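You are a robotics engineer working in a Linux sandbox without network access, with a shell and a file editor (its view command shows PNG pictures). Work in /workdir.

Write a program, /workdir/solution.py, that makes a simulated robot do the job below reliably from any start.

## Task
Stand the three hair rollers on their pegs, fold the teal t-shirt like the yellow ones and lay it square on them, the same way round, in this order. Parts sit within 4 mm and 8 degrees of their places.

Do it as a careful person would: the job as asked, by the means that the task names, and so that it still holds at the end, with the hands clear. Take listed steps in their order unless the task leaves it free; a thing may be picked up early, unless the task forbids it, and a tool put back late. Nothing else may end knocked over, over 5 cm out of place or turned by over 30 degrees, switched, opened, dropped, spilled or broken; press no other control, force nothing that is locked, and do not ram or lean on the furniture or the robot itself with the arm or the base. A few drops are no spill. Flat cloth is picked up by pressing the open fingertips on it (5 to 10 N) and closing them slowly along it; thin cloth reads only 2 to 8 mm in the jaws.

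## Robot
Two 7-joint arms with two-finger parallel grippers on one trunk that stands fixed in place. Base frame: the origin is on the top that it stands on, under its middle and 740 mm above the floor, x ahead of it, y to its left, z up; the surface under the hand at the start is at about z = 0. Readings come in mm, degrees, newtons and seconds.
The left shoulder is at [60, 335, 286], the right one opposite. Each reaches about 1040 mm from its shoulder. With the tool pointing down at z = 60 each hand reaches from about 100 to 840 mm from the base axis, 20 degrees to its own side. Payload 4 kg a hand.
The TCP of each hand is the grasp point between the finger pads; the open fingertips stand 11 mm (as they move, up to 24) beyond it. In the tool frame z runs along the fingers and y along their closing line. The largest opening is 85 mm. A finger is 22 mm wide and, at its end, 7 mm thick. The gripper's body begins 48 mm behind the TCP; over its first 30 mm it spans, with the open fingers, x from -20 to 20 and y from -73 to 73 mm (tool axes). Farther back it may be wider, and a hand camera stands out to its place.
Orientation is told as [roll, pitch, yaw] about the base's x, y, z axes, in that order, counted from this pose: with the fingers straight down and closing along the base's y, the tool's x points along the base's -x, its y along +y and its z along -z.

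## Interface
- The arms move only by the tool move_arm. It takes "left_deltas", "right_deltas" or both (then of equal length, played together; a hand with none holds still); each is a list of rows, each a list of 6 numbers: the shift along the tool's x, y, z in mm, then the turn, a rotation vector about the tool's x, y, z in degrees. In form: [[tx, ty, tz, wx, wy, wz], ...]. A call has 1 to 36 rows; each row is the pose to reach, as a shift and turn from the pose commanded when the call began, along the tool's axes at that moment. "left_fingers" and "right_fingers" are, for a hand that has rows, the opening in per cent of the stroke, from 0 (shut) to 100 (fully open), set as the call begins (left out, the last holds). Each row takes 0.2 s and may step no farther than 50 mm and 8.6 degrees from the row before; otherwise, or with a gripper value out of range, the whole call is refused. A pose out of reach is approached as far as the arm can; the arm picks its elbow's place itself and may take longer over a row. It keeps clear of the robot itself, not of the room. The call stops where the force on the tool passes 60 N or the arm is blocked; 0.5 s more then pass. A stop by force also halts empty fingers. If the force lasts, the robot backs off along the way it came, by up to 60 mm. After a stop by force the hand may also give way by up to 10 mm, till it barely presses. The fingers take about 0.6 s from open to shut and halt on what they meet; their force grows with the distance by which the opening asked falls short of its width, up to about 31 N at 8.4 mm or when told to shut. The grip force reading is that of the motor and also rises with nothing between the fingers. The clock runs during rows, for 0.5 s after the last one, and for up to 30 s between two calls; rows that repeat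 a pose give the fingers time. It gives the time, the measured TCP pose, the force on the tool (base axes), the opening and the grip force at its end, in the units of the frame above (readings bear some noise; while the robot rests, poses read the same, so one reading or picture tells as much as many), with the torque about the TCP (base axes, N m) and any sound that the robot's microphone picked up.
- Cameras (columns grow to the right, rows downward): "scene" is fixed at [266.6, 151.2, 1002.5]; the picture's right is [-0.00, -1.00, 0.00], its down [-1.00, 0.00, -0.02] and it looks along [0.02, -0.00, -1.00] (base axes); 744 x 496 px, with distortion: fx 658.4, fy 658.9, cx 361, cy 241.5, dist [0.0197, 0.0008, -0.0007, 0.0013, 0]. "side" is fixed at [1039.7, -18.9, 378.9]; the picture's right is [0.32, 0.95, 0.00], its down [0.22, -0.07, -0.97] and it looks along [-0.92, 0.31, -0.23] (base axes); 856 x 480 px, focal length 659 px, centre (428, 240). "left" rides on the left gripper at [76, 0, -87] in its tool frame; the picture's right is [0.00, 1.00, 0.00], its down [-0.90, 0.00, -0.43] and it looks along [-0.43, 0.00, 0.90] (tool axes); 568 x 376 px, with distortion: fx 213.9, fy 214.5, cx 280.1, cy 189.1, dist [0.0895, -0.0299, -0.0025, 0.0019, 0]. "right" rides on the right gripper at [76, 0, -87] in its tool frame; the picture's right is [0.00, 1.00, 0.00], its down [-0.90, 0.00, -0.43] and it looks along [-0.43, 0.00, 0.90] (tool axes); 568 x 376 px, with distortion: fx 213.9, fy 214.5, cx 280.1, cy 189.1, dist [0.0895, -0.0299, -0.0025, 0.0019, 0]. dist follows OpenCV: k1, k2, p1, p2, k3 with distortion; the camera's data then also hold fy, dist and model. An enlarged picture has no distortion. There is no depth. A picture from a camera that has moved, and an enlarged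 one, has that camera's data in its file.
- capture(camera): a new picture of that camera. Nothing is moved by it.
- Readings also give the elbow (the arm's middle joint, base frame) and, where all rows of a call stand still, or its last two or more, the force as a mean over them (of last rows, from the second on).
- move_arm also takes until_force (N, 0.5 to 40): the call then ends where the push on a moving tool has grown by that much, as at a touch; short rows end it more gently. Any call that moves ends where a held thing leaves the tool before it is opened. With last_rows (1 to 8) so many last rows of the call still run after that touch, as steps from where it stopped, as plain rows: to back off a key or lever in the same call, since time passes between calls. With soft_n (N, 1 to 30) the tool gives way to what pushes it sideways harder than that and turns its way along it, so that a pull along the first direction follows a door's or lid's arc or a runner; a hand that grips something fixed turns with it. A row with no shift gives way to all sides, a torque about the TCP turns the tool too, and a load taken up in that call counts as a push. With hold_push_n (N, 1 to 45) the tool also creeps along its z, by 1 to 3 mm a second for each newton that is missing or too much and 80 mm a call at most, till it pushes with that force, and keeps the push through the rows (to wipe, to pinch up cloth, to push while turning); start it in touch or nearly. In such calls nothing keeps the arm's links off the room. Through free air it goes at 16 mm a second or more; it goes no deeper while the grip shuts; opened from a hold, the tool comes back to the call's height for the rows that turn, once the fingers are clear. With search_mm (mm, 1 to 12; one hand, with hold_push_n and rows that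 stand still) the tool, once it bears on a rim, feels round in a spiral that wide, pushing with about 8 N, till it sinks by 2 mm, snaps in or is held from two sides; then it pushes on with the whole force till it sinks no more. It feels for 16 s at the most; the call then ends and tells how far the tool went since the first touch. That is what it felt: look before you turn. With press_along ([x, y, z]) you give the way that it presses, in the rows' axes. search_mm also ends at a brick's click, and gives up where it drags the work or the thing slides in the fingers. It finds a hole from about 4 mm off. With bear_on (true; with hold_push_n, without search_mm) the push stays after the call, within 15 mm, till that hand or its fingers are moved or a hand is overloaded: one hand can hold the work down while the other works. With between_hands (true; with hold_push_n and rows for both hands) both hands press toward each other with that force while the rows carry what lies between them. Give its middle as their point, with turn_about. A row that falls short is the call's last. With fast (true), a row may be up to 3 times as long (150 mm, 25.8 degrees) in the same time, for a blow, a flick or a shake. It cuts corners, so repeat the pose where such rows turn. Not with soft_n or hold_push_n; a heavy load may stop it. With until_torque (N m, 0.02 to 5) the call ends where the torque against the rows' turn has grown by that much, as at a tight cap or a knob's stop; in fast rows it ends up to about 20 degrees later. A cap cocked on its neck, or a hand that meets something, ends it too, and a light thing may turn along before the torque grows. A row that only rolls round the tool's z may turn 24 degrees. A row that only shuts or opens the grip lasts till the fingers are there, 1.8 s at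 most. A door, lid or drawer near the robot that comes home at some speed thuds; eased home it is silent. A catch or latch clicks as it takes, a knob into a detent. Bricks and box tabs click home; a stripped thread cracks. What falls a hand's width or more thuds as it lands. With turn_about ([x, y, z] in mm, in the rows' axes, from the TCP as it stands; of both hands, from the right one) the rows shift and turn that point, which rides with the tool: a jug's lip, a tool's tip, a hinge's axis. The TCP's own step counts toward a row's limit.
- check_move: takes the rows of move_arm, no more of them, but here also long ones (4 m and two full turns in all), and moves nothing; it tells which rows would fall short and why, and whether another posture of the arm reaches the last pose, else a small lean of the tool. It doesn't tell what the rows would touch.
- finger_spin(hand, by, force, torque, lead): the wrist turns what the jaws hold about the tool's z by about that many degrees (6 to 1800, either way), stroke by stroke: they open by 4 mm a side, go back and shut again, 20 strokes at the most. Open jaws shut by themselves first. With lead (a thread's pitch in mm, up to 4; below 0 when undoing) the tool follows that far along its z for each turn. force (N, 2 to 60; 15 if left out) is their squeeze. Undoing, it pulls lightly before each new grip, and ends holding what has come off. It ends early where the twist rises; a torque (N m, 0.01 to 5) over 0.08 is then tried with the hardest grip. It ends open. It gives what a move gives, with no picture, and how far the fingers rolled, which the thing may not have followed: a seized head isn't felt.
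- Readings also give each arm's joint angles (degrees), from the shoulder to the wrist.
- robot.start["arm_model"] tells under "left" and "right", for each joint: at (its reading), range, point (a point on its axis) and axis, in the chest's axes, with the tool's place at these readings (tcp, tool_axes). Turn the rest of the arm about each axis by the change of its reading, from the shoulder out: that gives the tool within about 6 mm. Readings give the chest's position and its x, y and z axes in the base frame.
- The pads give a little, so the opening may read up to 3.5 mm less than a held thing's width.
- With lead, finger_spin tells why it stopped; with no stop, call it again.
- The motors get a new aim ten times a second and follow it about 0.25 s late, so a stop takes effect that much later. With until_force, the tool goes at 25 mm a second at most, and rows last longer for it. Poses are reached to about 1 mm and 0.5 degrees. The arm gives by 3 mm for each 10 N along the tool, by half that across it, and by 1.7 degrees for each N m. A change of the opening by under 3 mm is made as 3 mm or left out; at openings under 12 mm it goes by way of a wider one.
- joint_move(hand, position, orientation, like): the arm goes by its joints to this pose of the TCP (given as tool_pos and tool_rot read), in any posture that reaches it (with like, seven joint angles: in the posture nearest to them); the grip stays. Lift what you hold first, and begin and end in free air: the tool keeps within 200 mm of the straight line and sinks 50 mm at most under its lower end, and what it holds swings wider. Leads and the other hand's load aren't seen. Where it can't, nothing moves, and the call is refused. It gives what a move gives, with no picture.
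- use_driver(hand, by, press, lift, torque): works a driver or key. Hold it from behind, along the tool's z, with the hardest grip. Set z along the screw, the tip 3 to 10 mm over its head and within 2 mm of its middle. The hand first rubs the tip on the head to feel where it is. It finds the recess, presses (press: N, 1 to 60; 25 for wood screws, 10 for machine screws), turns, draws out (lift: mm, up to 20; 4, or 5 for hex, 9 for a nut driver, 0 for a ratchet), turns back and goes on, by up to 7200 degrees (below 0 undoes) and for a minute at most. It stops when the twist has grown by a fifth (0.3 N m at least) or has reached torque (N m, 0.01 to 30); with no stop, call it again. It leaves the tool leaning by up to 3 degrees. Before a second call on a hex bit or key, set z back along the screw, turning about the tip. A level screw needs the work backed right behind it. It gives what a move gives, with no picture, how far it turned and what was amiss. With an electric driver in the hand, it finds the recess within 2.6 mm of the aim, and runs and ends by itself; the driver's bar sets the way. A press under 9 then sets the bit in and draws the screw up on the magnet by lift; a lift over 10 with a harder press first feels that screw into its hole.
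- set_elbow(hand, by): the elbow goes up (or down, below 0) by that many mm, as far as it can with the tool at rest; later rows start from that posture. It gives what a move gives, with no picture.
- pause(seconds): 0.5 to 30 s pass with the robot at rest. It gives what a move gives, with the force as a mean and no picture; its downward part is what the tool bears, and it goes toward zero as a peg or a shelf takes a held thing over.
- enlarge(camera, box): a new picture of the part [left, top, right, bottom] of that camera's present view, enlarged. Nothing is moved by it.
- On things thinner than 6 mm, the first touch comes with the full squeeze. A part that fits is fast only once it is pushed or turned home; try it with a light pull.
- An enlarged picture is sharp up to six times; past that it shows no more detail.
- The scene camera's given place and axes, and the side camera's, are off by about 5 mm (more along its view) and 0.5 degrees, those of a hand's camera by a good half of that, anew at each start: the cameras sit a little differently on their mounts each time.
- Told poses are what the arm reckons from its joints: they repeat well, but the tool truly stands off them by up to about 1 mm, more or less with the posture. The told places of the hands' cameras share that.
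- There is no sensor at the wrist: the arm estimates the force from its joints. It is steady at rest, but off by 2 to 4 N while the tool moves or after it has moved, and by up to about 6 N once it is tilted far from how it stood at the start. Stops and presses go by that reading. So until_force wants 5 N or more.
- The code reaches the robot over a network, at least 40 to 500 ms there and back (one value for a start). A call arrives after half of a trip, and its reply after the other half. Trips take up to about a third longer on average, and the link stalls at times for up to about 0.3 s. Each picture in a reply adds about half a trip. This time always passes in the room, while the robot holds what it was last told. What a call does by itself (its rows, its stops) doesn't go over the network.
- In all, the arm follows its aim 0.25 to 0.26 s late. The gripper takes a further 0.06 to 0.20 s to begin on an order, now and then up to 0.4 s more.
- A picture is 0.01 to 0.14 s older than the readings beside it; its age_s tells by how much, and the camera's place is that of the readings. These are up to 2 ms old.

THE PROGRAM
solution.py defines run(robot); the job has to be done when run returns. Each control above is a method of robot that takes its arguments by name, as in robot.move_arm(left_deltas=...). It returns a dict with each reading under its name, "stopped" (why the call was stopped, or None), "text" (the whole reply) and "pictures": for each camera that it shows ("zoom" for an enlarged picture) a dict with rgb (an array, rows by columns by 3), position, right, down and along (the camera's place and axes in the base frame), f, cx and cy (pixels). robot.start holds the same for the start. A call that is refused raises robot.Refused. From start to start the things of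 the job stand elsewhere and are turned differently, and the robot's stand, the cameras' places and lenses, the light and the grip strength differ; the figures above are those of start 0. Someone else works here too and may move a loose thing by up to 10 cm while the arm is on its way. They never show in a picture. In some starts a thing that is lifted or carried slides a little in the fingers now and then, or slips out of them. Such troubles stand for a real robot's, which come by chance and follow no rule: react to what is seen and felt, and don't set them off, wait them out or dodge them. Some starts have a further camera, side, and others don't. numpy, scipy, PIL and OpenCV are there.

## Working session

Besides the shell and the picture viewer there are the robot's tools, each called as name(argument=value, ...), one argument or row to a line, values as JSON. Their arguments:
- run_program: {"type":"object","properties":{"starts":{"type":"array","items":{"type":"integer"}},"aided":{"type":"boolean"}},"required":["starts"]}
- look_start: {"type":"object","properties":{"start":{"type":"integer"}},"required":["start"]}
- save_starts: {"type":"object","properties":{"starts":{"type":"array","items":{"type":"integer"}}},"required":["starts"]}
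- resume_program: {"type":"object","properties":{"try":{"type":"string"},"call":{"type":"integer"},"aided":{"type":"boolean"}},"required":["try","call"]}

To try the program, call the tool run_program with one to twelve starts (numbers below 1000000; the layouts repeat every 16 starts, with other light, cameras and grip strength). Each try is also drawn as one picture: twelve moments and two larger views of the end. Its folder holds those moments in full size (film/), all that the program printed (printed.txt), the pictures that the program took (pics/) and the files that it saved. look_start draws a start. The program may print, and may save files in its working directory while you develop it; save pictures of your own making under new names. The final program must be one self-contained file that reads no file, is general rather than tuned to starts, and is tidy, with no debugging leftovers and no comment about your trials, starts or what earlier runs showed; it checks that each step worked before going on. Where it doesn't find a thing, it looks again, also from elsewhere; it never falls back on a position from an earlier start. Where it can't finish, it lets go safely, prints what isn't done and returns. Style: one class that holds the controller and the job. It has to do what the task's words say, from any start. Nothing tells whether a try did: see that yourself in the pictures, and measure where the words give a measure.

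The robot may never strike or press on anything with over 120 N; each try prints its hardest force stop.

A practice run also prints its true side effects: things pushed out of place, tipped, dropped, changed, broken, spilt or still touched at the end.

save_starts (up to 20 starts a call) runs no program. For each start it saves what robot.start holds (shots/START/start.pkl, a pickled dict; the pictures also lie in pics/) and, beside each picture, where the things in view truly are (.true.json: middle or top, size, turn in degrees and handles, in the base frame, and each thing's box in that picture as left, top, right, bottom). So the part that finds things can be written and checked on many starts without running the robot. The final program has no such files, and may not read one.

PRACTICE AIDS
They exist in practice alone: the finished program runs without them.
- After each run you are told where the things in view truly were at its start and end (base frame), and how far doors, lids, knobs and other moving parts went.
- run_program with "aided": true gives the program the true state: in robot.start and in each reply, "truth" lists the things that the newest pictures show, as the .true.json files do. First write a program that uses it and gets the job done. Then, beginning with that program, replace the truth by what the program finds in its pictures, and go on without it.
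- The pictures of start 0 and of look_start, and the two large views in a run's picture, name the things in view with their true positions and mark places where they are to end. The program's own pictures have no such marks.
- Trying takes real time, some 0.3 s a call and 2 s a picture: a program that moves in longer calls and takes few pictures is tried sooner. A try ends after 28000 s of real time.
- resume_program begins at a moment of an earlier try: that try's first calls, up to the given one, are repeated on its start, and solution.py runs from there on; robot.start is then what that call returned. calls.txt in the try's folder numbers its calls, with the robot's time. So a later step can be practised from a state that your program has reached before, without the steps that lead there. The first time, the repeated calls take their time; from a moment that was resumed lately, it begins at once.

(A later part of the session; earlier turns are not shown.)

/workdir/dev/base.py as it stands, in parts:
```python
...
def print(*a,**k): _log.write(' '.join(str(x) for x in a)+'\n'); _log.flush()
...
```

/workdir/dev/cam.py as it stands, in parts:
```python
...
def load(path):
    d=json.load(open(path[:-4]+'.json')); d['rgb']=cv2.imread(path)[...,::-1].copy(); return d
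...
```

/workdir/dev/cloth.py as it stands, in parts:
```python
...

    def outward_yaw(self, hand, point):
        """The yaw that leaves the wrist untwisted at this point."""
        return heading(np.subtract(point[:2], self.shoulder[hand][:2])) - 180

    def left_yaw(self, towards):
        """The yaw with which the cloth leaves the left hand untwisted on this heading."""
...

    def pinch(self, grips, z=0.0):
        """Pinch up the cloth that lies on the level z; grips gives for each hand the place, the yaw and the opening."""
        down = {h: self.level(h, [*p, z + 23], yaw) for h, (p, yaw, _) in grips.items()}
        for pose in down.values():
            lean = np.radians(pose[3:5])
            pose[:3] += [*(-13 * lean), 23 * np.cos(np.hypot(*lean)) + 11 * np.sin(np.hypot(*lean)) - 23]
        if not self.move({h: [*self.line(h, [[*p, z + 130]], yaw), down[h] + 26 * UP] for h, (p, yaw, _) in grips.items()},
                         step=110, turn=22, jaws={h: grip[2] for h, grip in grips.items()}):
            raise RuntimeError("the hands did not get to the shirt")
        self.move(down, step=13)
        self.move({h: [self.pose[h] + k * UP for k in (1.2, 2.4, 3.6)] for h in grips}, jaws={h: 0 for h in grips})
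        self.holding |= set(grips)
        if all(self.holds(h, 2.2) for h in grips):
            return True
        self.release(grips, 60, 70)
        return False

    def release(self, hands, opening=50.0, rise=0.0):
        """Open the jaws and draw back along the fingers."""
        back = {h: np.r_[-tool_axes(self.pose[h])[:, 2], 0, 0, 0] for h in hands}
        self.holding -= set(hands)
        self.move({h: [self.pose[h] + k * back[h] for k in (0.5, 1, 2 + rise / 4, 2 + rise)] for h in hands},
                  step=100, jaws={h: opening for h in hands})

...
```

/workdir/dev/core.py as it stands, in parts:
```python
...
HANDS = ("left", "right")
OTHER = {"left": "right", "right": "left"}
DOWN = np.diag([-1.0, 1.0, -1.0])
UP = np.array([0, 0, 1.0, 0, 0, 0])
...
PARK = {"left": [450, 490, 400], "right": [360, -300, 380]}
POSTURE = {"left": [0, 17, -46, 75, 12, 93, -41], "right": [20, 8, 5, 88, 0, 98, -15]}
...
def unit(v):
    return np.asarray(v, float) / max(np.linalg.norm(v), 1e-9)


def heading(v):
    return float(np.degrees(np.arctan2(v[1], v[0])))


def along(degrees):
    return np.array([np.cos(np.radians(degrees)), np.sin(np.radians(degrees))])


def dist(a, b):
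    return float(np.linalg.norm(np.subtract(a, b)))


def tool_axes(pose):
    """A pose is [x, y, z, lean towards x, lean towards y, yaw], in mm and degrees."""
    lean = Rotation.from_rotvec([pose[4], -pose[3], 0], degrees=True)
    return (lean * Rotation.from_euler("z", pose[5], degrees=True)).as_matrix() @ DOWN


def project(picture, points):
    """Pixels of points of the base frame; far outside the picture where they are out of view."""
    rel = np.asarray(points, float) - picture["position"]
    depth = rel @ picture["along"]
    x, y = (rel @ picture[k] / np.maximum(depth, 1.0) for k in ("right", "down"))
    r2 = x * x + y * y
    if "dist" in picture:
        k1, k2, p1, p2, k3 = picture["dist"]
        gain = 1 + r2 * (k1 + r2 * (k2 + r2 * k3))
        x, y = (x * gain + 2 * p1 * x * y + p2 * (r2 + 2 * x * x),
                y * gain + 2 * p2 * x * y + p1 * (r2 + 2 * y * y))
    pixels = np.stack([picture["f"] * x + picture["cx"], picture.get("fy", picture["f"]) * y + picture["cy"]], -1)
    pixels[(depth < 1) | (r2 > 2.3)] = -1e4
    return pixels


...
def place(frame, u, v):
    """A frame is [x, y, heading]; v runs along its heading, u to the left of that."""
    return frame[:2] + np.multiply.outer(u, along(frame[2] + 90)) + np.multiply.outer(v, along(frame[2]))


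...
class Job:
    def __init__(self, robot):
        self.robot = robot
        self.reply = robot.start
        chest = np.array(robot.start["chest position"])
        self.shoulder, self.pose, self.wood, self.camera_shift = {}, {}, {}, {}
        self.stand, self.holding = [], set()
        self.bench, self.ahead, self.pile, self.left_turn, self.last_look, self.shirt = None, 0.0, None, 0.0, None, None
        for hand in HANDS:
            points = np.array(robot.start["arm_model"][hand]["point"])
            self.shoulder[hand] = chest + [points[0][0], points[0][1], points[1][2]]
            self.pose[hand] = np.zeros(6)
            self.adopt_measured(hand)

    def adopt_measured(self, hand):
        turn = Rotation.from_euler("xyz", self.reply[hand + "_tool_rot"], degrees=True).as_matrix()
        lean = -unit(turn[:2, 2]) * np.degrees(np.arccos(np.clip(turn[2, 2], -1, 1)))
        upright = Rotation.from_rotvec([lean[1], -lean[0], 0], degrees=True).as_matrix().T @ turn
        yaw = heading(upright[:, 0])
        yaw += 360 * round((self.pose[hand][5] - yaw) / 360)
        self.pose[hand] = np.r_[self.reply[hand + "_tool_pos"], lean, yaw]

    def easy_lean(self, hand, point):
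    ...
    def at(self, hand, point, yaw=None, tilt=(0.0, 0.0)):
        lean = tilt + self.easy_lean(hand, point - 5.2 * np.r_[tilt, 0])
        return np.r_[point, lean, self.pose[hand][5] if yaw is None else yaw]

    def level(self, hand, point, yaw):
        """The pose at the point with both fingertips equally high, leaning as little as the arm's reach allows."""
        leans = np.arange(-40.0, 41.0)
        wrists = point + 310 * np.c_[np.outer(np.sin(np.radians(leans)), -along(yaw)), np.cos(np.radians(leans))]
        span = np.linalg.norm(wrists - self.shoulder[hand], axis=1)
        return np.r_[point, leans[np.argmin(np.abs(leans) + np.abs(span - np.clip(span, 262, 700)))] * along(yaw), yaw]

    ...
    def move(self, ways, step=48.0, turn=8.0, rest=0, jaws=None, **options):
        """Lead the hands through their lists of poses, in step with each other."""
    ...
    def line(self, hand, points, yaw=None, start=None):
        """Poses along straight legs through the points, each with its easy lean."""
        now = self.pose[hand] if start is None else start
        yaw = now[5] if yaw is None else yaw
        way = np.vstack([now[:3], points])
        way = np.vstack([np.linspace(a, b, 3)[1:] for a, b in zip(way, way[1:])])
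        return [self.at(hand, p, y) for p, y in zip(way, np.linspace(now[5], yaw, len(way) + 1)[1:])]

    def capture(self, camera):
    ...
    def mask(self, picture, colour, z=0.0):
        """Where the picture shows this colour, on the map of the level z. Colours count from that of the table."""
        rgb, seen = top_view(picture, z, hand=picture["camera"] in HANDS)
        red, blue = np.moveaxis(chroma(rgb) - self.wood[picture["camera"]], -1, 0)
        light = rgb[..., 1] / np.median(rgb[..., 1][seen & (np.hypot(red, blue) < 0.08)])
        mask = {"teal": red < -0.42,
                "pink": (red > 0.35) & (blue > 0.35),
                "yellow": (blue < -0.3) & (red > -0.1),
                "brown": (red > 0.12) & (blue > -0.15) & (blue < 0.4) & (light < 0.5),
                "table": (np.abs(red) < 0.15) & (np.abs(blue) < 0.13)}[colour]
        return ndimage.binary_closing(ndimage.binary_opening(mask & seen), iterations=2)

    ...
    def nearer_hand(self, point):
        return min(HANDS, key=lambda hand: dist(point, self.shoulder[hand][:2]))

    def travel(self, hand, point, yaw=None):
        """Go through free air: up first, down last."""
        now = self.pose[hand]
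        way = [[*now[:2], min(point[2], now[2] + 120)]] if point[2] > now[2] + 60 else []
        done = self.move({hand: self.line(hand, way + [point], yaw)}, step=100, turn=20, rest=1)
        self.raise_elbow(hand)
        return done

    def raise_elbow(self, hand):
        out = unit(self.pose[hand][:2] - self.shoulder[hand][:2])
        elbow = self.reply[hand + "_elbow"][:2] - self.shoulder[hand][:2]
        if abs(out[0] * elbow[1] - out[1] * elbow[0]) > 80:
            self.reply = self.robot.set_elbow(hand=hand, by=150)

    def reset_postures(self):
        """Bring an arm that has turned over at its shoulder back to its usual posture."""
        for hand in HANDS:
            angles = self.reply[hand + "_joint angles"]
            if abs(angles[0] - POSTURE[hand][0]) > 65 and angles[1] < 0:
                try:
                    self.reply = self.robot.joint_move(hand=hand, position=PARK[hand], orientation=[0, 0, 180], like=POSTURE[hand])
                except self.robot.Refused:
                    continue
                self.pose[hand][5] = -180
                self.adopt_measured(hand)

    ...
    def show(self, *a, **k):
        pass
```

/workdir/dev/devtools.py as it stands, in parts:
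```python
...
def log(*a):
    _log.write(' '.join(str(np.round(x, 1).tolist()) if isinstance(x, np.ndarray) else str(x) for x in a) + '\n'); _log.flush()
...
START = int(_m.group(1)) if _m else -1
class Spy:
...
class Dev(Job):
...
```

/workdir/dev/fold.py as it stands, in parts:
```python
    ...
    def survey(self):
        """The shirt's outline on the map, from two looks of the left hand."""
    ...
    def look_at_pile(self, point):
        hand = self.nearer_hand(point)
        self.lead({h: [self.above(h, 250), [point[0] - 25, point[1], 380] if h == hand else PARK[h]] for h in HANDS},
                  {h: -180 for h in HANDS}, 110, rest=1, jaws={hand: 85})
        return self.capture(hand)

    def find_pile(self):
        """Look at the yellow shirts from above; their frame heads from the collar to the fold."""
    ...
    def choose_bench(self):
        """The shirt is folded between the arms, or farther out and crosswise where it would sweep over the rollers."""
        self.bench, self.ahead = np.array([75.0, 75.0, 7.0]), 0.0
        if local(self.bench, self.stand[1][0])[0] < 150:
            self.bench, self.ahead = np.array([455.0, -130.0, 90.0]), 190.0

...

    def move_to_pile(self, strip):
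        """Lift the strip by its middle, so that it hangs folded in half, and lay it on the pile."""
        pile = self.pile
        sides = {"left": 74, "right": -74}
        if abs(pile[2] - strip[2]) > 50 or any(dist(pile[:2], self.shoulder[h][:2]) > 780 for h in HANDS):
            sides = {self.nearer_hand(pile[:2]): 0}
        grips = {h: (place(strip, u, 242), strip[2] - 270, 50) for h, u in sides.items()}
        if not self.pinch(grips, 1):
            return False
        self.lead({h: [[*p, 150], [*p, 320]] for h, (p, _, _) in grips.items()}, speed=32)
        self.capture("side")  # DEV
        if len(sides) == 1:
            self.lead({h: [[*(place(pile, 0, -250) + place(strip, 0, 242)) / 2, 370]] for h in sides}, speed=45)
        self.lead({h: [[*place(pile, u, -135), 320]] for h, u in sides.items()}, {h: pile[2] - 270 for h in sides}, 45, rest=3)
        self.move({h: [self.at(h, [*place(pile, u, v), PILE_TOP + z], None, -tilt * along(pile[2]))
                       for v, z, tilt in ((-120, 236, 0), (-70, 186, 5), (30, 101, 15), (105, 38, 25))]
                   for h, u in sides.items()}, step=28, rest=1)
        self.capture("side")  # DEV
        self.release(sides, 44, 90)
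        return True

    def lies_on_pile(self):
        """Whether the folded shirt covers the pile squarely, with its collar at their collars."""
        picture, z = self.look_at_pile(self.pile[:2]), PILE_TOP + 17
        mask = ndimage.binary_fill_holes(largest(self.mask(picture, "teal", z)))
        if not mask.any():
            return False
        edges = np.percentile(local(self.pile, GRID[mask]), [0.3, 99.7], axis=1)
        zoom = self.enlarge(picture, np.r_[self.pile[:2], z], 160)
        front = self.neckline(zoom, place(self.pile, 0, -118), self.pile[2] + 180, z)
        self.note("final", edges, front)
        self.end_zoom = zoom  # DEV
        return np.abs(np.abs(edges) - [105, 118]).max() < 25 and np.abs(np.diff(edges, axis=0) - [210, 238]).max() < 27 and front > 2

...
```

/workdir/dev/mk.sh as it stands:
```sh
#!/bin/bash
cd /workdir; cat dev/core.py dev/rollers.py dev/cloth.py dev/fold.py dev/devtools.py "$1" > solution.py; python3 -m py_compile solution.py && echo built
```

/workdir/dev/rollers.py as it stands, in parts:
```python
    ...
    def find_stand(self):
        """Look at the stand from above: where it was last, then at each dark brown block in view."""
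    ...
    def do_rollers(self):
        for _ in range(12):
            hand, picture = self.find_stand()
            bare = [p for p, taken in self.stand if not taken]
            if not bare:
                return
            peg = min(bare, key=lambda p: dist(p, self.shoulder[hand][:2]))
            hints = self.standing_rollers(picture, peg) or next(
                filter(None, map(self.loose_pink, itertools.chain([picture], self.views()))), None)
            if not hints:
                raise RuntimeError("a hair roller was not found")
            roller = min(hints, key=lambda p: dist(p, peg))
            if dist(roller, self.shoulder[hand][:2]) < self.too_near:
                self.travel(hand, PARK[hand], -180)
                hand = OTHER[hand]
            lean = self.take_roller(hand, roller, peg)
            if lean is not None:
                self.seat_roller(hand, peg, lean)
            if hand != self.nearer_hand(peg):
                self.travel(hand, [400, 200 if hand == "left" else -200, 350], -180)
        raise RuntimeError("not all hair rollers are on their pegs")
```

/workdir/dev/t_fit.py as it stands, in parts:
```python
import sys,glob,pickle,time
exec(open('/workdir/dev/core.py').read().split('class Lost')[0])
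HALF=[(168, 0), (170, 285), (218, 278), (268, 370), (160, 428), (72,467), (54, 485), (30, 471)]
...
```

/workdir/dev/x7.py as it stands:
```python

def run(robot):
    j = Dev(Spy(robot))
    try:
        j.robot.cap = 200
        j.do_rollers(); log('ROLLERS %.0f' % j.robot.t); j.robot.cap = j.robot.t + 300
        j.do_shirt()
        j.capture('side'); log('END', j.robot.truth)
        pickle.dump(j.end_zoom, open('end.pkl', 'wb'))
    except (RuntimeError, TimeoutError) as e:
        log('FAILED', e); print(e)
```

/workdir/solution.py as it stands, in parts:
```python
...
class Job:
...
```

```bash
cd /workdir; cat runs/023_start14/log.txt | cut -c1-330 | tail -30; grep -n -A80 ROLLERS runs/023_start40/log.txt | cut -c1-260
```

```text
#9 enlarge right
collar [[13.0, 5.91], [103.0, 0.34], [193.0, 0.37], [-77.0, 1.16]]
#10 move n=2 t=9.8 dt=1.5 real=1 L 450,490,400 F-1,-1,0 w85.2 E138,473 J-58,23,-59,71,20,96,4 R 298,-196,380 F0,2,1 w85.2 E77,-287 J79,6,56,91,-3,100,-22 
#11 move n=5 t=11.7 dt=1.9 real=2 L 410,130,400 F0,1,0 w85.2 E200,362 J-10,21,-60,74,18,95,-47 R 360,-300,380 F-0,2,1 w85.2 E100,-279 J60,8,64,89,-5,97,4 
#12 capture left
#13 move n=5 t=13.5 dt=1.8 real=1 L 215,80,290 F1,0,-0 w85.2 E157,331 J5,14,-65,103,12,79,-73 R 360,-300,380 F-0,2,1 w85.2 E100,-279 J60,8,64,89,-5,97,4 
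#14 capture left
view 3 
#15 move n=12 t=16.8 dt=3.3 real=3 L 343,187,328 F0,6,-3 w85.2 E244,461 J-32,33,-95,95,29,93,18 R 360,34,331 F-2,-7,3 w85.2 E73,-103 J89,32,69,77,-30,90,-107 
#16 move n=4 t=18.1 dt=1.3 real=1 L 342,184,170 F-0,2,-0 w85.2 E287,462 J-28,40,-84,120,45,64,5 R 360,36,170 F-1,-1,3 w85.2 E81,-50 J88,41,62,95,-39,68,-98 
#17 move n=2 t=19.2 dt=1.1 real=1 L 342,184,321 F-3,7,3 w85.2 E205,446 J-35,27,-90,97,24,87,26 R 361,33,319 F2,-6,-2 w85.2 E75,-97 J89,33,69,78,-31,89,-106 
#18 move n=10 t=22.5 dt=3.3 real=3 L 169,-156,321 F0,-1,0 w85.2 E243,168 J44,36,-62,72,30,86,-24 R 202,-301,320 F1,2,2 w85.2 E82,-256 J82,10,81,112,-2,100,-75 
#19 move n=15 t=28.0 dt=5.5 real=3 L 403,-103,107 F-1,1,0 w85.2 E380,177 J27,58,-32,63,5,76,28 R 435,-248,107 F0,-1,1 w85.2 E312,-112 J42,52,53,91,-31,82,-58 
#20 move n=4 t=29.9 dt=1.9 real=2 L 440,-93,191 F0,2,-1 w44.4 E374,181 J26,56,-32,49,4,91,28 R 474,-238,191 F1,-2,2 w43.6 E310,-131 J40,49,55,77,-28,97,-62 
#21 move n=3 t=31.1 dt=1.2 real=1 L 440,-94,251 F0,2,-0 w85.2 E283,177 J36,40,-26,62,16,80,19 R 473,-238,250 F-1,-0,0 w85.2 E189,-126 J60,34,77,96,-34,78,-54 
#22 move n=5 t=33.0 dt=1.9 real=2 L 410,130,400 F1,-1,-0 w85.2 E147,300 J22,13,-10,75,2,93,-32 R 360,-300,380 F-1,-0,1 w85.2 E98,-298 J49,6,49,89,-3,96,1 
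#23 capture left
#24 move n=5 t=35.0 dt=2.0 real=1 L 216,79,290 F-0,0,-0 w85.2 E101,304 J39,7,-21,104,2,78,-61 R 360,-300,380 F-1,-0,1 w85.2 E99,-297 J49,6,49,89,-4,96,1 
#25 capture left
#26 move n=12 t=38.2 dt=3.2 real=2 L 344,184,326 F2,20,-7 w85.2 E103,326 J13,6,-14,97,-0,82,55 R 361,37,335 F-3,-20,8 w85.2 E99,-157 J80,24,48,77,-20,84,-117 
#27 move n=4 t=39.6 dt=1.4 real=3 L 343,182,168 F3,15,-4 w85.2 E159,313 J13,14,-15,120,3,46,52 R 359,39,172 F-4,-14,9 w85.2 E116,-105 J78,33,43,96,-28,59,-109 
#28 move n=2 t=40.8 dt=1.2 real=1 L 342,181,321 F-3,17,-1 w85.2 E95,328 J12,5,-15,99,-1,79,56 R 362,37,320 F2,-15,0 w85.2 E104,-153 J78,25,46,79,-20,82,-116 
#29 move n=10 t=44.4 dt=3.6 real=3 L 170,-164,320 F0,-1,0 w85.2 E163,168 J59,28,-27,71,9,80,-8 R 200,-293,320 F0,2,1 w85.2 E84,-295 J67,5,57,111,-1,100,-86 
#30 move n=15 t=47.9 dt=3.5 real=3 L 395,-114,111 F-15,-1,8 w85.2 E367,164 J30,56,-29,64,4,74,30 R 438,-240,103 F14,1,-6 w85.2 E322,-130 J39,51,46,88,-27,82,-64 
#31 move n=4 t=49.7 dt=1.8 real=1 L 433,-106,194 F-15,-1,7 w44.0 E361,169 J29,55,-29,50,3,90,30 R 476,-232,186 F15,2,-7 w44.0 E320,-150 J36,48,47,74,-24,97,-68 
#32 move n=3 t=50.9 dt=1.2 real=1 L 432,-106,250 F-18,-2,1 w85.2 E269,167 J39,39,-23,63,16,78,20 R 477,-232,250 F16,3,-1 w85.2 E196,-136 J57,33,71,94,-31,78,-60 
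#33 move n=5 t=52.7 dt=1.8 real=1 L 368,-65,335 F1,3,-1 w85.2 E197,191 J47,28,-13,66,10,88,-3 R 461,-179,344 F1,4,1 w85.2 E169,-167 J59,27,68,80,-28,94,-48 stopped in row 3 (right hand): the arm was blocked (hand on the other arm); the commanded pose is now the meas hardest press of base, trunk or arm so far: 155 N
#34 capture left
#35 move n=5 t=55.3 dt=2.6 real=1 L 194,64,295 F-1,-1,-1 w85.2 E79,289 J72,6,14,103,-5,79,-58 R 367,-300,378 F-0,1,1 w85.2 E94,-303 J49,5,50,90,-4,94,0  hardest press of base, trunk or arm so far: 155 N
#36 capture left
90:ROLLERS 116
91-#72 capture scene
92-#73 move n=13 t=120.5 dt=4.3 real=2 L 458,-16,376 F-0,-2,-2 w85.3 E391,253 J15,55,-99,51,66,117,175 R 315,-141,270 F1,-1,0 w46.1 E98,-307 J38,6,2,107,-0,70,77  left hand out of reach, approached as far as the arm can: row 5 (row 5: joint 6, 7 at its end (1 
93-#74 capture left
94-#75 move n=7 t=122.0 dt=1.5 real=1 L 456,-13,376 F1,-1,-1 w85.3 E391,257 J15,54,-100,52,65,117,176  left hand out of reach, approached as far as the arm can: row 1 (row 1: joint 6, 7 at its end (1 is at the shoulder); short by 51.0 mm and 17.0 degrees)
95-#76 set_ n=0 t=123.0 dt=1.0 real=0 L 456,-13,376 F1,-1,-1 w85.3 E391,256 J15,54,-99,52,65,117,176  left hand out of reach, approached as far as the arm can: row 1
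96-#77 capture left
97-#78 move n=9 t=126.3 dt=3.3 real=1 R 430,-199,420 F1,-1,-0 w46.1 E130,-288 J35,11,20,74,-4,96,-16 
98-#79 capture right
99-#80 move n=11 t=127.8 dt=1.5 real=1 L 455,-13,375 F-1,-1,-2 w85.3 E394,258 J14,55,-101,53,66,118,175 R 430,-199,420 F1,-0,-0 w46.1 E130,-288 J35,11,20,74,-3,96,-15  left hand out of reach, approached as far as the arm can: row 1 (row 1: joint 6, 7 at its en
100-#81 capture left
101-#82 move n=5 t=129.3 dt=1.5 real=1 L 454,-11,375 F0,-2,-2 w85.3 E395,261 J14,55,-102,54,66,117,175  left hand out of reach, approached as far as the arm can: row 1 (row 1: joint 6, 7 at its end (1 is at the shoulder); short by 35.0 mm and 11.0 degrees)
102-#83 set_ n=0 t=130.3 dt=1.0 real=0 L 453,-11,375 F0,-2,-2 w85.3 E395,261 J14,55,-102,54,66,118,175  left hand out of reach, approached as far as the arm can: row 1
103-#84 capture left
104-#85 move n=3 t=132.2 dt=1.9 real=1 R 279,-200,420 F1,-1,1 w46.1 E37,-359 J43,-5,12,91,1,99,-32 
105-#86 capture right
106-#87 move n=7 t=133.6 dt=1.4 real=1 L 450,-8,374 F-1,-1,-3 w85.3 E396,268 J13,55,-102,56,66,117,175  left hand out of reach, approached as far as the arm can: row 1 (row 1: joint 6, 7 at its end (1 is at the shoulder); short by 44.0 mm and 17.0 degrees)
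107-#88 set_ n=0 t=134.6 dt=1.0 real=1 L 450,-8,374 F-0,-1,-3 w85.3 E396,268 J13,55,-102,56,66,117,175  left hand out of reach, approached as far as the arm can: row 1
108-#89 capture left
109-FAILED the yellow shirts were not found
```

```bash
cd /workdir; python3 - <<'E'
import re,pickle
def sub(f,a,b):
    s=open(f).read(); assert s.count(a)==1,(f,a,s.count(a)); open(f,'w').write(s.replace(a,b))
sub('dev/rollers.py','''            if dist(roller, self.shoulder[hand][:2]) < self.too_near:
                self.travel(hand, PARK[hand], -180)
                hand = OTHER[hand]
''','')
sub('dev/rollers.py','''            if hand != self.nearer_hand(peg):
                self.travel(hand, [400, 200 if hand == "left" else -200, 350], -180)
''','')
sub('dev/core.py','''        yaw += 360 * round((self.pose[hand][5] - yaw) / 360)
        self.pose[hand] = np.r_[self.reply[hand + "_tool_pos"], lean, yaw]
''','''        point = self.reply[hand + "_tool_pos"]
        wound = self.outward_yaw(hand, point) - SIDE[hand] * self.reply[hand + "_joint angles"][6]
        self.pose[hand] = np.r_[point, lean, yaw + 360 * round((wound - yaw) / 360)]

    def outward_yaw(self, hand, point):
        """The yaw that leaves the wrist untwisted at this point."""
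        return heading(np.subtract(point[:2], self.shoulder[hand][:2])) - 180
''')
sub('dev/cloth.py','''    def outward_yaw(self, hand, point):
        """The yaw that leaves the wrist untwisted at this point."""
        return heading(np.subtract(point[:2], self.shoulder[hand][:2])) - 180

''','')
sub('dev/core.py','''            self.pose[hand] = np.zeros(6)
''','')
sub('dev/core.py','''DOWN = np.diag''','''SIDE = {"left": 1, "right": -1}
DOWN = np.diag''')
sub('dev/core.py','''    def level(self, hand, point, yaw):
        """The pose at the point with both fingertips equally high, leaning as little as the arm's reach allows."""''','''    def level(self, hand, point, yaw, want=0.0):
        """The pose at the point with both fingertips equally high, with the wanted lean as far as the arm's reach allows."""''')
sub('dev/core.py','''np.argmin(np.abs(leans) + np.abs(span''','''np.argmin(np.abs(leans - want) + np.abs(span''')
sub('dev/core.py','''    def raise_elbow(self, hand):
        out = unit(self.pose[hand][:2] - self.shoulder[hand][:2])
        elbow = self.reply[hand + "_elbow"][:2] - self.shoulder[hand][:2]
        if abs(out[0] * elbow[1] - out[1] * elbow[0]) > 80:
            self.reply = self.robot.set_elbow(hand=hand, by=150)

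    def reset_postures(self):
        """Bring an arm that has turned over at its shoulder back to its usual posture."""
        for hand in HANDS:
            angles = self.reply[hand + "_joint angles"]
            if abs(angles[0] - POSTURE[hand][0]) > 65 and angles[1] < 0:
''','''    def elbow_inwards(self, hand):
        """How far the elbow has swung to the robot's middle from the line between shoulder and hand."""
        elbow = self.reply[hand + "_elbow"][:2] - self.shoulder[hand][:2]
        return SIDE[hand] * elbow @ along(self.outward_yaw(hand, self.pose[hand]) + 90)

    def reset_postures(self):
        """Bring an arm that has turned over at its shoulder, or has its elbow in the other's way, back to its usual posture."""
        for hand in HANDS:
            angles = self.reply[hand + "_joint angles"]
            if abs(angles[0] - POSTURE[hand][0]) > 65 and angles[1] < 0 or self.elbow_inwards(hand) > 70 * 1:
'''.replace('70 * 1','70'))
sub('dev/core.py','''                self.pose[hand][5] = -180
''','')
sub('dev/core.py','''        self.raise_elbow(hand)
''','''        if abs(self.elbow_inwards(hand)) > 80:
            self.reply = self.robot.set_elbow(hand=hand, by=150)
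''')
sub('dev/core.py','''        light = rgb[..., 1] / np.median(rgb[..., 1][seen & (np.hypot(red, blue) < 0.08)])
''','''        light = rgb[..., 1] / np.median(np.r_[rgb[..., 1][seen & (np.hypot(red, blue) < 0.08)], 128])
''')
sub('dev/cloth.py','''    def pinch(self, grips, z=0.0):
        """Pinch up the cloth that lies on the level z; grips gives for each hand the place, the yaw and the opening."""
        down = {h: self.level(h, [*p, z + 23], yaw) for h, (p, yaw, _) in grips.items()}
        for pose in down.values():
            lean = np.radians(pose[3:5])
            pose[:3] += [*(-13 * lean), 23 * np.cos(np.hypot(*lean)) + 11 * np.sin(np.hypot(*lean)) - 23]
        if not self.move({h: [*self.line(h, [[*p, z + 130]], yaw), down[h] + 26 * UP] for h, (p, yaw, _) in grips.items()},
                         step=110, turn=22, jaws={h: grip[2] for h, grip in grips.items()}):
''','''    def pinch(self, grips, z=0.0, splay=0.0):
        """Pinch up the cloth that lies on the level z; grips gives for each hand the place, the yaw and the opening."""
        down, ways = {}, {}
        for hand, (point, yaw, _) in grips.items():
            down[hand] = pose = self.level(hand, [*point, z], yaw, -splay * SIDE[hand])
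            lean = np.radians(pose[3:5])
            pose[:3] += [*(-13 * lean), 23 * np.cos(np.hypot(*lean)) + 11 * np.sin(np.hypot(*lean))]
            over = drawn_back(pose, 110)
            ways[hand] = [self.line(hand, [over[:3]], yaw)[0], over, pose + 26 * UP]
        if not self.move(ways, step=110, turn=22, jaws={h: grip[2] for h, grip in grips.items()}):
''')
sub('dev/cloth.py','''        back = {h: np.r_[-tool_axes(self.pose[h])[:, 2], 0, 0, 0] for h in hands}
''','')
sub('dev/cloth.py','''[self.pose[h] + k * back[h] for k in''','''[drawn_back(self.pose[h], k) for k in''')
sub('dev/core.py','''def project(''','''def drawn_back(pose, by):
    return pose - by * np.r_[tool_axes(pose)[:, 2], 0, 0, 0]


def project(''')
s=open('dev/fold.py').read()
a=s.index('    def move_to_pile'); b=s.index('    def lies_on_pile')
s=s[:a]+'''    def move_to_pile(self, strip):
        """Lift the strip by its middle, so that it hangs folded in half, and lay it on the pile."""
        pile, sides = self.pile, {"left": 70, "right": -70}
        if abs(pile[2] - strip[2]) > 50 or any(dist(pile[:2], self.shoulder[h][:2]) > 780 for h in HANDS):
            sides = {self.nearer_hand(pile[:2]): 0}

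        def carry(frame, rows, speed, wide=1.0, **options):
            """Each row is v, the height and the hands' lean towards the collar; two hands lean apart to clear each other."""
            ways = {h: [self.at(h, [*place(frame, wide * u, v), z], frame[2] - 270, -u / 4.5 * along(frame[2] + 90) - lean * along(frame[2]))
                        for v, z, lean in rows] for h, u in sides.items()}
            return self.move(ways, step=speed, **options) and all(map(self.holds, self.holding))

        middle = 242
        done = (self.pinch({h: (place(strip, u, middle), strip[2] - 270, 50) for h, u in sides.items()}, 1, 12 * (len(sides) - 1))
                and carry(strip, [(middle, 150, 0), (middle, 320, 0)], 32))
        self.capture("side")  # DEV
        halfway = (np.r_[place(strip, 0, middle), strip[2]] + np.r_[place(pile, 0, -135), pile[2]]) / 2
        if len(sides) == 1:
            halfway[:2] += 90 * along(strip[2] - 90)
        done = (done and carry(halfway, [(0, 340, 0)], 45) and carry(pile, [(-135, 320, 0)], 45, rest=3)
                and carry(pile, [(-120, 285, 0), (-70, 235, 5), (30, 150, 15), (105, 87, 25)], 28, rest=1))
        self.capture("side")  # DEV
        self.release(sides, 44, 90)
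        if len(sides) == 2:
            apart = unit(self.pose["left"][:2] - self.pose["right"][:2])
            self.move({h: self.pose[h] + [*(45 * SIDE[h] * apart), 50, 0, 0, 0] for h in HANDS})
        return done

'''.replace('speed, wide=1.0,','speed,').replace('wide * u','u')+s[b:]
open('dev/fold.py','w').write(s)
import numpy as np
for k in (0,8):
    st=pickle.load(open(f'shots/{k}/start.pkl','rb'))
    for h in ('left','right'): print(k,h,st[h+'_tool_pos'],st[h+'_tool_rot'],st[h+'_joint angles'],st[h+'_elbow'])
import json,glob
for k in range(16):
    for x in json.load(open(glob.glob(f'shots/{k}/pics/*scene.true.json')[0])) if glob.glob(f'shots/{k}/pics/*scene.true.json') else []:
        if k==0: print(x)
E
ls shots/0 shots/0/pics; sed -n 1,59p dev/base.py | head -30
```

```text
0 left [463.0, 489.6, 282.3] [0.0, 0.2, 0.0] [3.6, 20.2, 35.7, 89.6, -12.0, 74.2, -146.3] [209.0, 327.1, 678.9]
0 right [374.7, 33.0, 357.9] [0.0, 0.0, 0.0] [49.1, 23.3, 0.4, 67.6, -0.2, 89.1, 131.2] [172.9, -208.0, 672.1]
8 left [460.2, 0.5, 377.1] [0.1, 0.0, 0.1] [36.1, 29.6, -6.8, 54.3, 3.4, 96.3, 138.4] [231.0, 211.9, 651.9]
8 right [286.1, -360.0, 369.6] [0.0, 0.0, 0.0] [-80.2, -20.5, -46.2, 104.0, -14.7, 90.4, -144.2] [27.0, -181.9, 678.0]
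time_s
things
shots/0:
pics
start.pkl

shots/0/pics:
000_left.json
000_left.png
000_left.true.json
000_right.json
000_right.png
000_right.true.json
000_scene.json
000_scene.png
000_scene.true.json
000_side.json
000_side.png
000_side.true.json
import time
import numpy as np, cv2
from scipy.spatial.transform import Rotation as Rot
_log=open('log.txt','a')
def print(*a,**k): _log.write(' '.join(str(x) for x in a)+'\n'); _log.flush()
DOWN = np.diag([-1., 1., -1.])
BASE = {'left': np.array([60., 330.]), 'right': np.array([60., -330.])}
def axes(q):
    return (Rot.from_rotvec([q[4], -q[3], 0], degrees=True) * Rot.from_euler('z', q[5], degrees=True)).as_matrix() @ DOWN
def pose(p, yaw, tilt=0., az=0.):
    return np.array([*p, tilt*np.cos(np.radians(az)), tilt*np.sin(np.radians(az)), yaw], float)
def azim(h, p):
    d = np.asarray(p[:2]) - BASE[h]; return float(np.degrees(np.arctan2(d[1], d[0])))
class Base:
    def __init__(s, robot):
        s.robot = robot; s.last = robot.start; s.q = {}; s.t0=time.time()
        s.sync()
    def sync(s, hands=('left','right')):
        for h in hands:
            R = Rot.from_euler('xyz', s.last[h+'_tool_rot'], degrees=True).as_matrix()
            z = R[:, 2]; t = np.degrees(np.arccos(np.clip(z[2], -1, 1))); l = -z[:2] / max(np.linalg.norm(z[:2]), 1e-9) * t
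            Y = Rot.from_rotvec([l[1], -l[0], 0], degrees=True).as_matrix().T @ R
            yaw = np.degrees(np.arctan2(Y[1, 0], Y[0, 0]))
            ref = s.q[h][5] if h in s.q else -150
            s.q[h] = np.r_[s.last[h+'_tool_pos'], l, yaw + 360 * round((ref - yaw) / 360)]
    def go(s, left=None, right=None, step=48., turn=8., lf=None, rf=None, hold=0, **kw):
        goals = {h: np.atleast_2d(g) for h, g in (('left', left), ('right', right)) if g is not None}
        K = max(len(g) for g in goals.values()); paths = {h: [] for h in goals}; cur = {h: s.q[h] for h in goals}
        for k in range(K):
            nxt = {h: g[min(k, len(g) - 1)] for h, g in goals.items()}
```

```bash
cd /workdir; sed -i 's/        j.do_rollers(); log/        j.reset_postures(); j.do_rollers(); log/' dev/x7.py; dev/mk.sh dev/x7.py; cd /tmp; python3 - <<'E'
import sys,pickle,json,numpy as np
sys.path.insert(0,'/workdir')
import solution as S
from solution import *
class R: pass
for k in range(16):
    r=R(); r.start=pickle.load(open(f'/workdir/shots/{k}/start.pkl','rb'))
    j=Job(r)
    th=json.load(open(f'/workdir/shots/{k}/pics/000_scene.true.json'))['things']
    y=[t for t in th if 'yellow' in t['name'] or 'pile' in t['name']]
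    if k==0: print(y, j.pose)
    if k==8: print(j.pose); continue
E
```

```text
built
[{'name': 'folded yellow t-shirt', 'centre': [375.0, -175.0, 39.0], 'size': [215.0, 244.0, 21.0], 'yaw': 73.0, 'tilt': 0, 'foot_top_z': [29.0, 49.0], 'box': [521, 109, 665, 272]}, {'name': 'folded yellow t-shirt', 'centre': [365.0, -175.0, 18.0], 'size': [215.0, 244.0, 21.0], 'yaw': 70.0, 'tilt': 0, 'foot_top_z': [6.0, 30.0], 'box': [516, 240, 632, 278]}] {'left': array([ 4.630e+02,  4.896e+02,  2.823e+02, -2.000e-01, -0.000e+00,
        0.000e+00]), 'right': array([374.7,  33. , 357.9,  -0. ,  -0. ,   0. ])}
{'left': array([ 4.60200000e+02,  5.00000000e-01,  3.77100000e+02, -1.74532837e-04,
        9.99998477e-02, -3.59900000e+02]), 'right': array([ 286.1, -360. ,  369.6,   -0. ,   -0. , -360. ])}
```

```bash
cd /tmp; python3 - <<'E'
import sys,pickle,json,numpy as np
sys.path.insert(0,'/workdir')
from solution import *
np.set_printoptions(precision=0,suppress=True)
class R: pass
for k in range(16):
    if k==8: continue
    r=R(); r.start=pickle.load(open(f'/workdir/shots/{k}/start.pkl','rb'))
    j=Job(r)
    th=json.load(open(f'/workdir/shots/{k}/pics/000_scene.true.json'))['things']
    y=max([t for t in th if 'yellow' in t['name']],key=lambda t:t['centre'][2])
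    pile=np.r_[y['centre'][:2],(y['yaw']-90+90)%180-90]
    strip=np.array([110.,80,7]); sides={'left':70,'right':-70}
    def P(frame,v,z,lean): return {h:j.at(h,[*place(frame,u,v),z],frame[2]-270,-u/4.5*along(frame[2]+90)-lean*along(frame[2])) for h,u in sides.items()}
    half=(np.r_[place(strip,0,242),strip[2]]+np.r_[place(pile,0,-135),pile[2]])/2
    out=[]
    for a in [(strip,242,150,0),(strip,242,320,0),(half,0,340,0),(pile,-135,320,0),(pile,-70,235,5),(pile,30,150,15),(pile,105,87,25)]:
        p=P(*a); A={h:tool_axes(p[h]) for h in p}
        cam=p['left'][:3]+A['left']@[76,0,-87]
        ax={h:p[h][:3]+np.outer(np.linspace(-48,-310,30),A[h][:,2]) for h in p}
        c=np.linalg.norm(ax['right']-cam,axis=1).min()-70
        w=np.linalg.norm(ax['right'][:,None]-ax['left'],axis=2).min()
        out.append('%.0f/%.0f'%(c,w))
    print(k,pile,out,p['left'][3:5],p['right'][3:5])
E
```

```text
0 [ 375. -175.  -17.] ['45/166', '37/162', '25/156', '26/151', '39/161', '44/165', '50/167'] [-22. -12.] [-19.  22.]
1 [ 334. -246.    9.] ['45/166', '37/162', '32/159', '65/179', '50/169', '44/165', '43/165'] [-22. -19.] [-27.  11.]
2 [ 380. -248.   12.] ['45/166', '37/162', '40/163', '59/175', '45/166', '44/165', '43/165'] [-21. -20.] [-28.  10.]
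3 [ 337. -259.  -11.] ['45/166', '37/162', '27/155', '60/173', '50/168', '44/165', '51/168'] [-22. -15.] [-22.  20.]
4 [ 370. -210.   17.] ['45/166', '37/162', '34/161', '59/175', '45/166', '44/165', '43/165'] [-19. -22.] [-28.   8.]
5 [ 323. -187.   -8.] ['45/166', '37/162', '18/152', '45/161', '45/164', '44/165', '43/165'] [-27. -12.] [-23.  19.]
6 [ 323. -186.  -23.] ['45/166', '37/162', '17/151', '1/138', '32/156', '44/165', '48/167'] [-25.  -8.] [-17.  24.]
7 [ 377. -179.   18.] ['45/166', '37/162', '30/159', '57/173', '45/166', '44/165', '43/165'] [-19. -23.] [-29.   7.]
9 [ 333. -184.   22.] ['45/166', '37/162', '28/158', '62/177', '47/167', '44/165', '43/165'] [-17. -24.] [-29.   5.]
10 [ 379. -227.   -9.] ['45/166', '37/162', '30/158', '53/167', '46/166', '44/165', '52/168'] [-21. -16.] [-22.  19.]
11 [ 327. -210.   26.] ['45/166', '37/162', '33/160', '64/179', '47/167', '44/165', '43/165'] [-16. -25.] [-29.   3.]
12 [ 313. -204.    9.] ['45/166', '37/162', '23/155', '65/178', '51/169', '44/165', '43/165'] [-22. -19.] [-27.  11.]
13 [ 329. -271.   28.] ['45/166', '37/162', '45/166', '75/182', '45/166', '44/165', '43/165'] [-15. -25.] [-29.   2.]
14 [ 330. -197.   20.] ['45/166', '37/162', '28/158', '63/178', '48/168', '44/165', '43/165'] [-18. -23.] [-29.   6.]
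15 [ 337. -268.   28.] ['45/166', '37/162', '45/166', '72/181', '45/166', '44/165', '43/165'] [-15. -25.] [-29.   2.]
```

```bash
cd /workdir; python3 - <<'E'
s=open('dev/fold.py').read()
a=s.index('        def carry('); b=s.index('        middle = 242')
s=s[:a]+'''        def carry(frame, rows, speed, **options):
            """Each row is v, the height and the hands' lean towards the collar; two hands lean apart to clear each other."""
            ways = {}
            for hand, u in sides.items():
                way = np.array([self.at(hand, [*place(frame, u, v), z], frame[2] - 270, -lean * along(frame[2])) for v, z, lean in rows])
                inwards = -np.sign(u) * along(frame[2] + 90)
                way[:, 3:5] += np.outer(np.maximum(12 - way[:, 3:5] @ inwards, 0), inwards)
                ways[hand] = way
            return self.move(ways, step=speed, **options) and all(map(self.holds, self.holding))

'''+s[b:]
open('dev/fold.py','w').write(s)
E
cat > dev/x8.py <<'E'

def run(robot):
    j = Dev(Spy(robot))
    try:
        j.robot.cap = 200
        j.reset_postures()
        if START % 16 == 8: j.do_rollers()
        else: j.find_stand()
        log('ROLLERS %.0f' % j.robot.t)
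        j.choose_bench(); j.find_pile(); j.survey(); j.show(j.seen_rgb, j.shirt); j.find_pile()
        j.holds = lambda *a: True
        pinch = j.pinch
        j.pinch = lambda g, z, s: pinch(g, 130, s)
        global PILE_TOP
        PILE_TOP = 49
        j.move_to_pile(np.array([455., -100, 90]) if START % 16 == 8 else np.array([110., 80, 7]))
        j.look_at_pile(j.pile[:2]); j.survey()
    except (RuntimeError, TimeoutError) as e:
        log('FAILED', e); print(e)
E
dev/mk.sh dev/x8.py
```

```text
built
```

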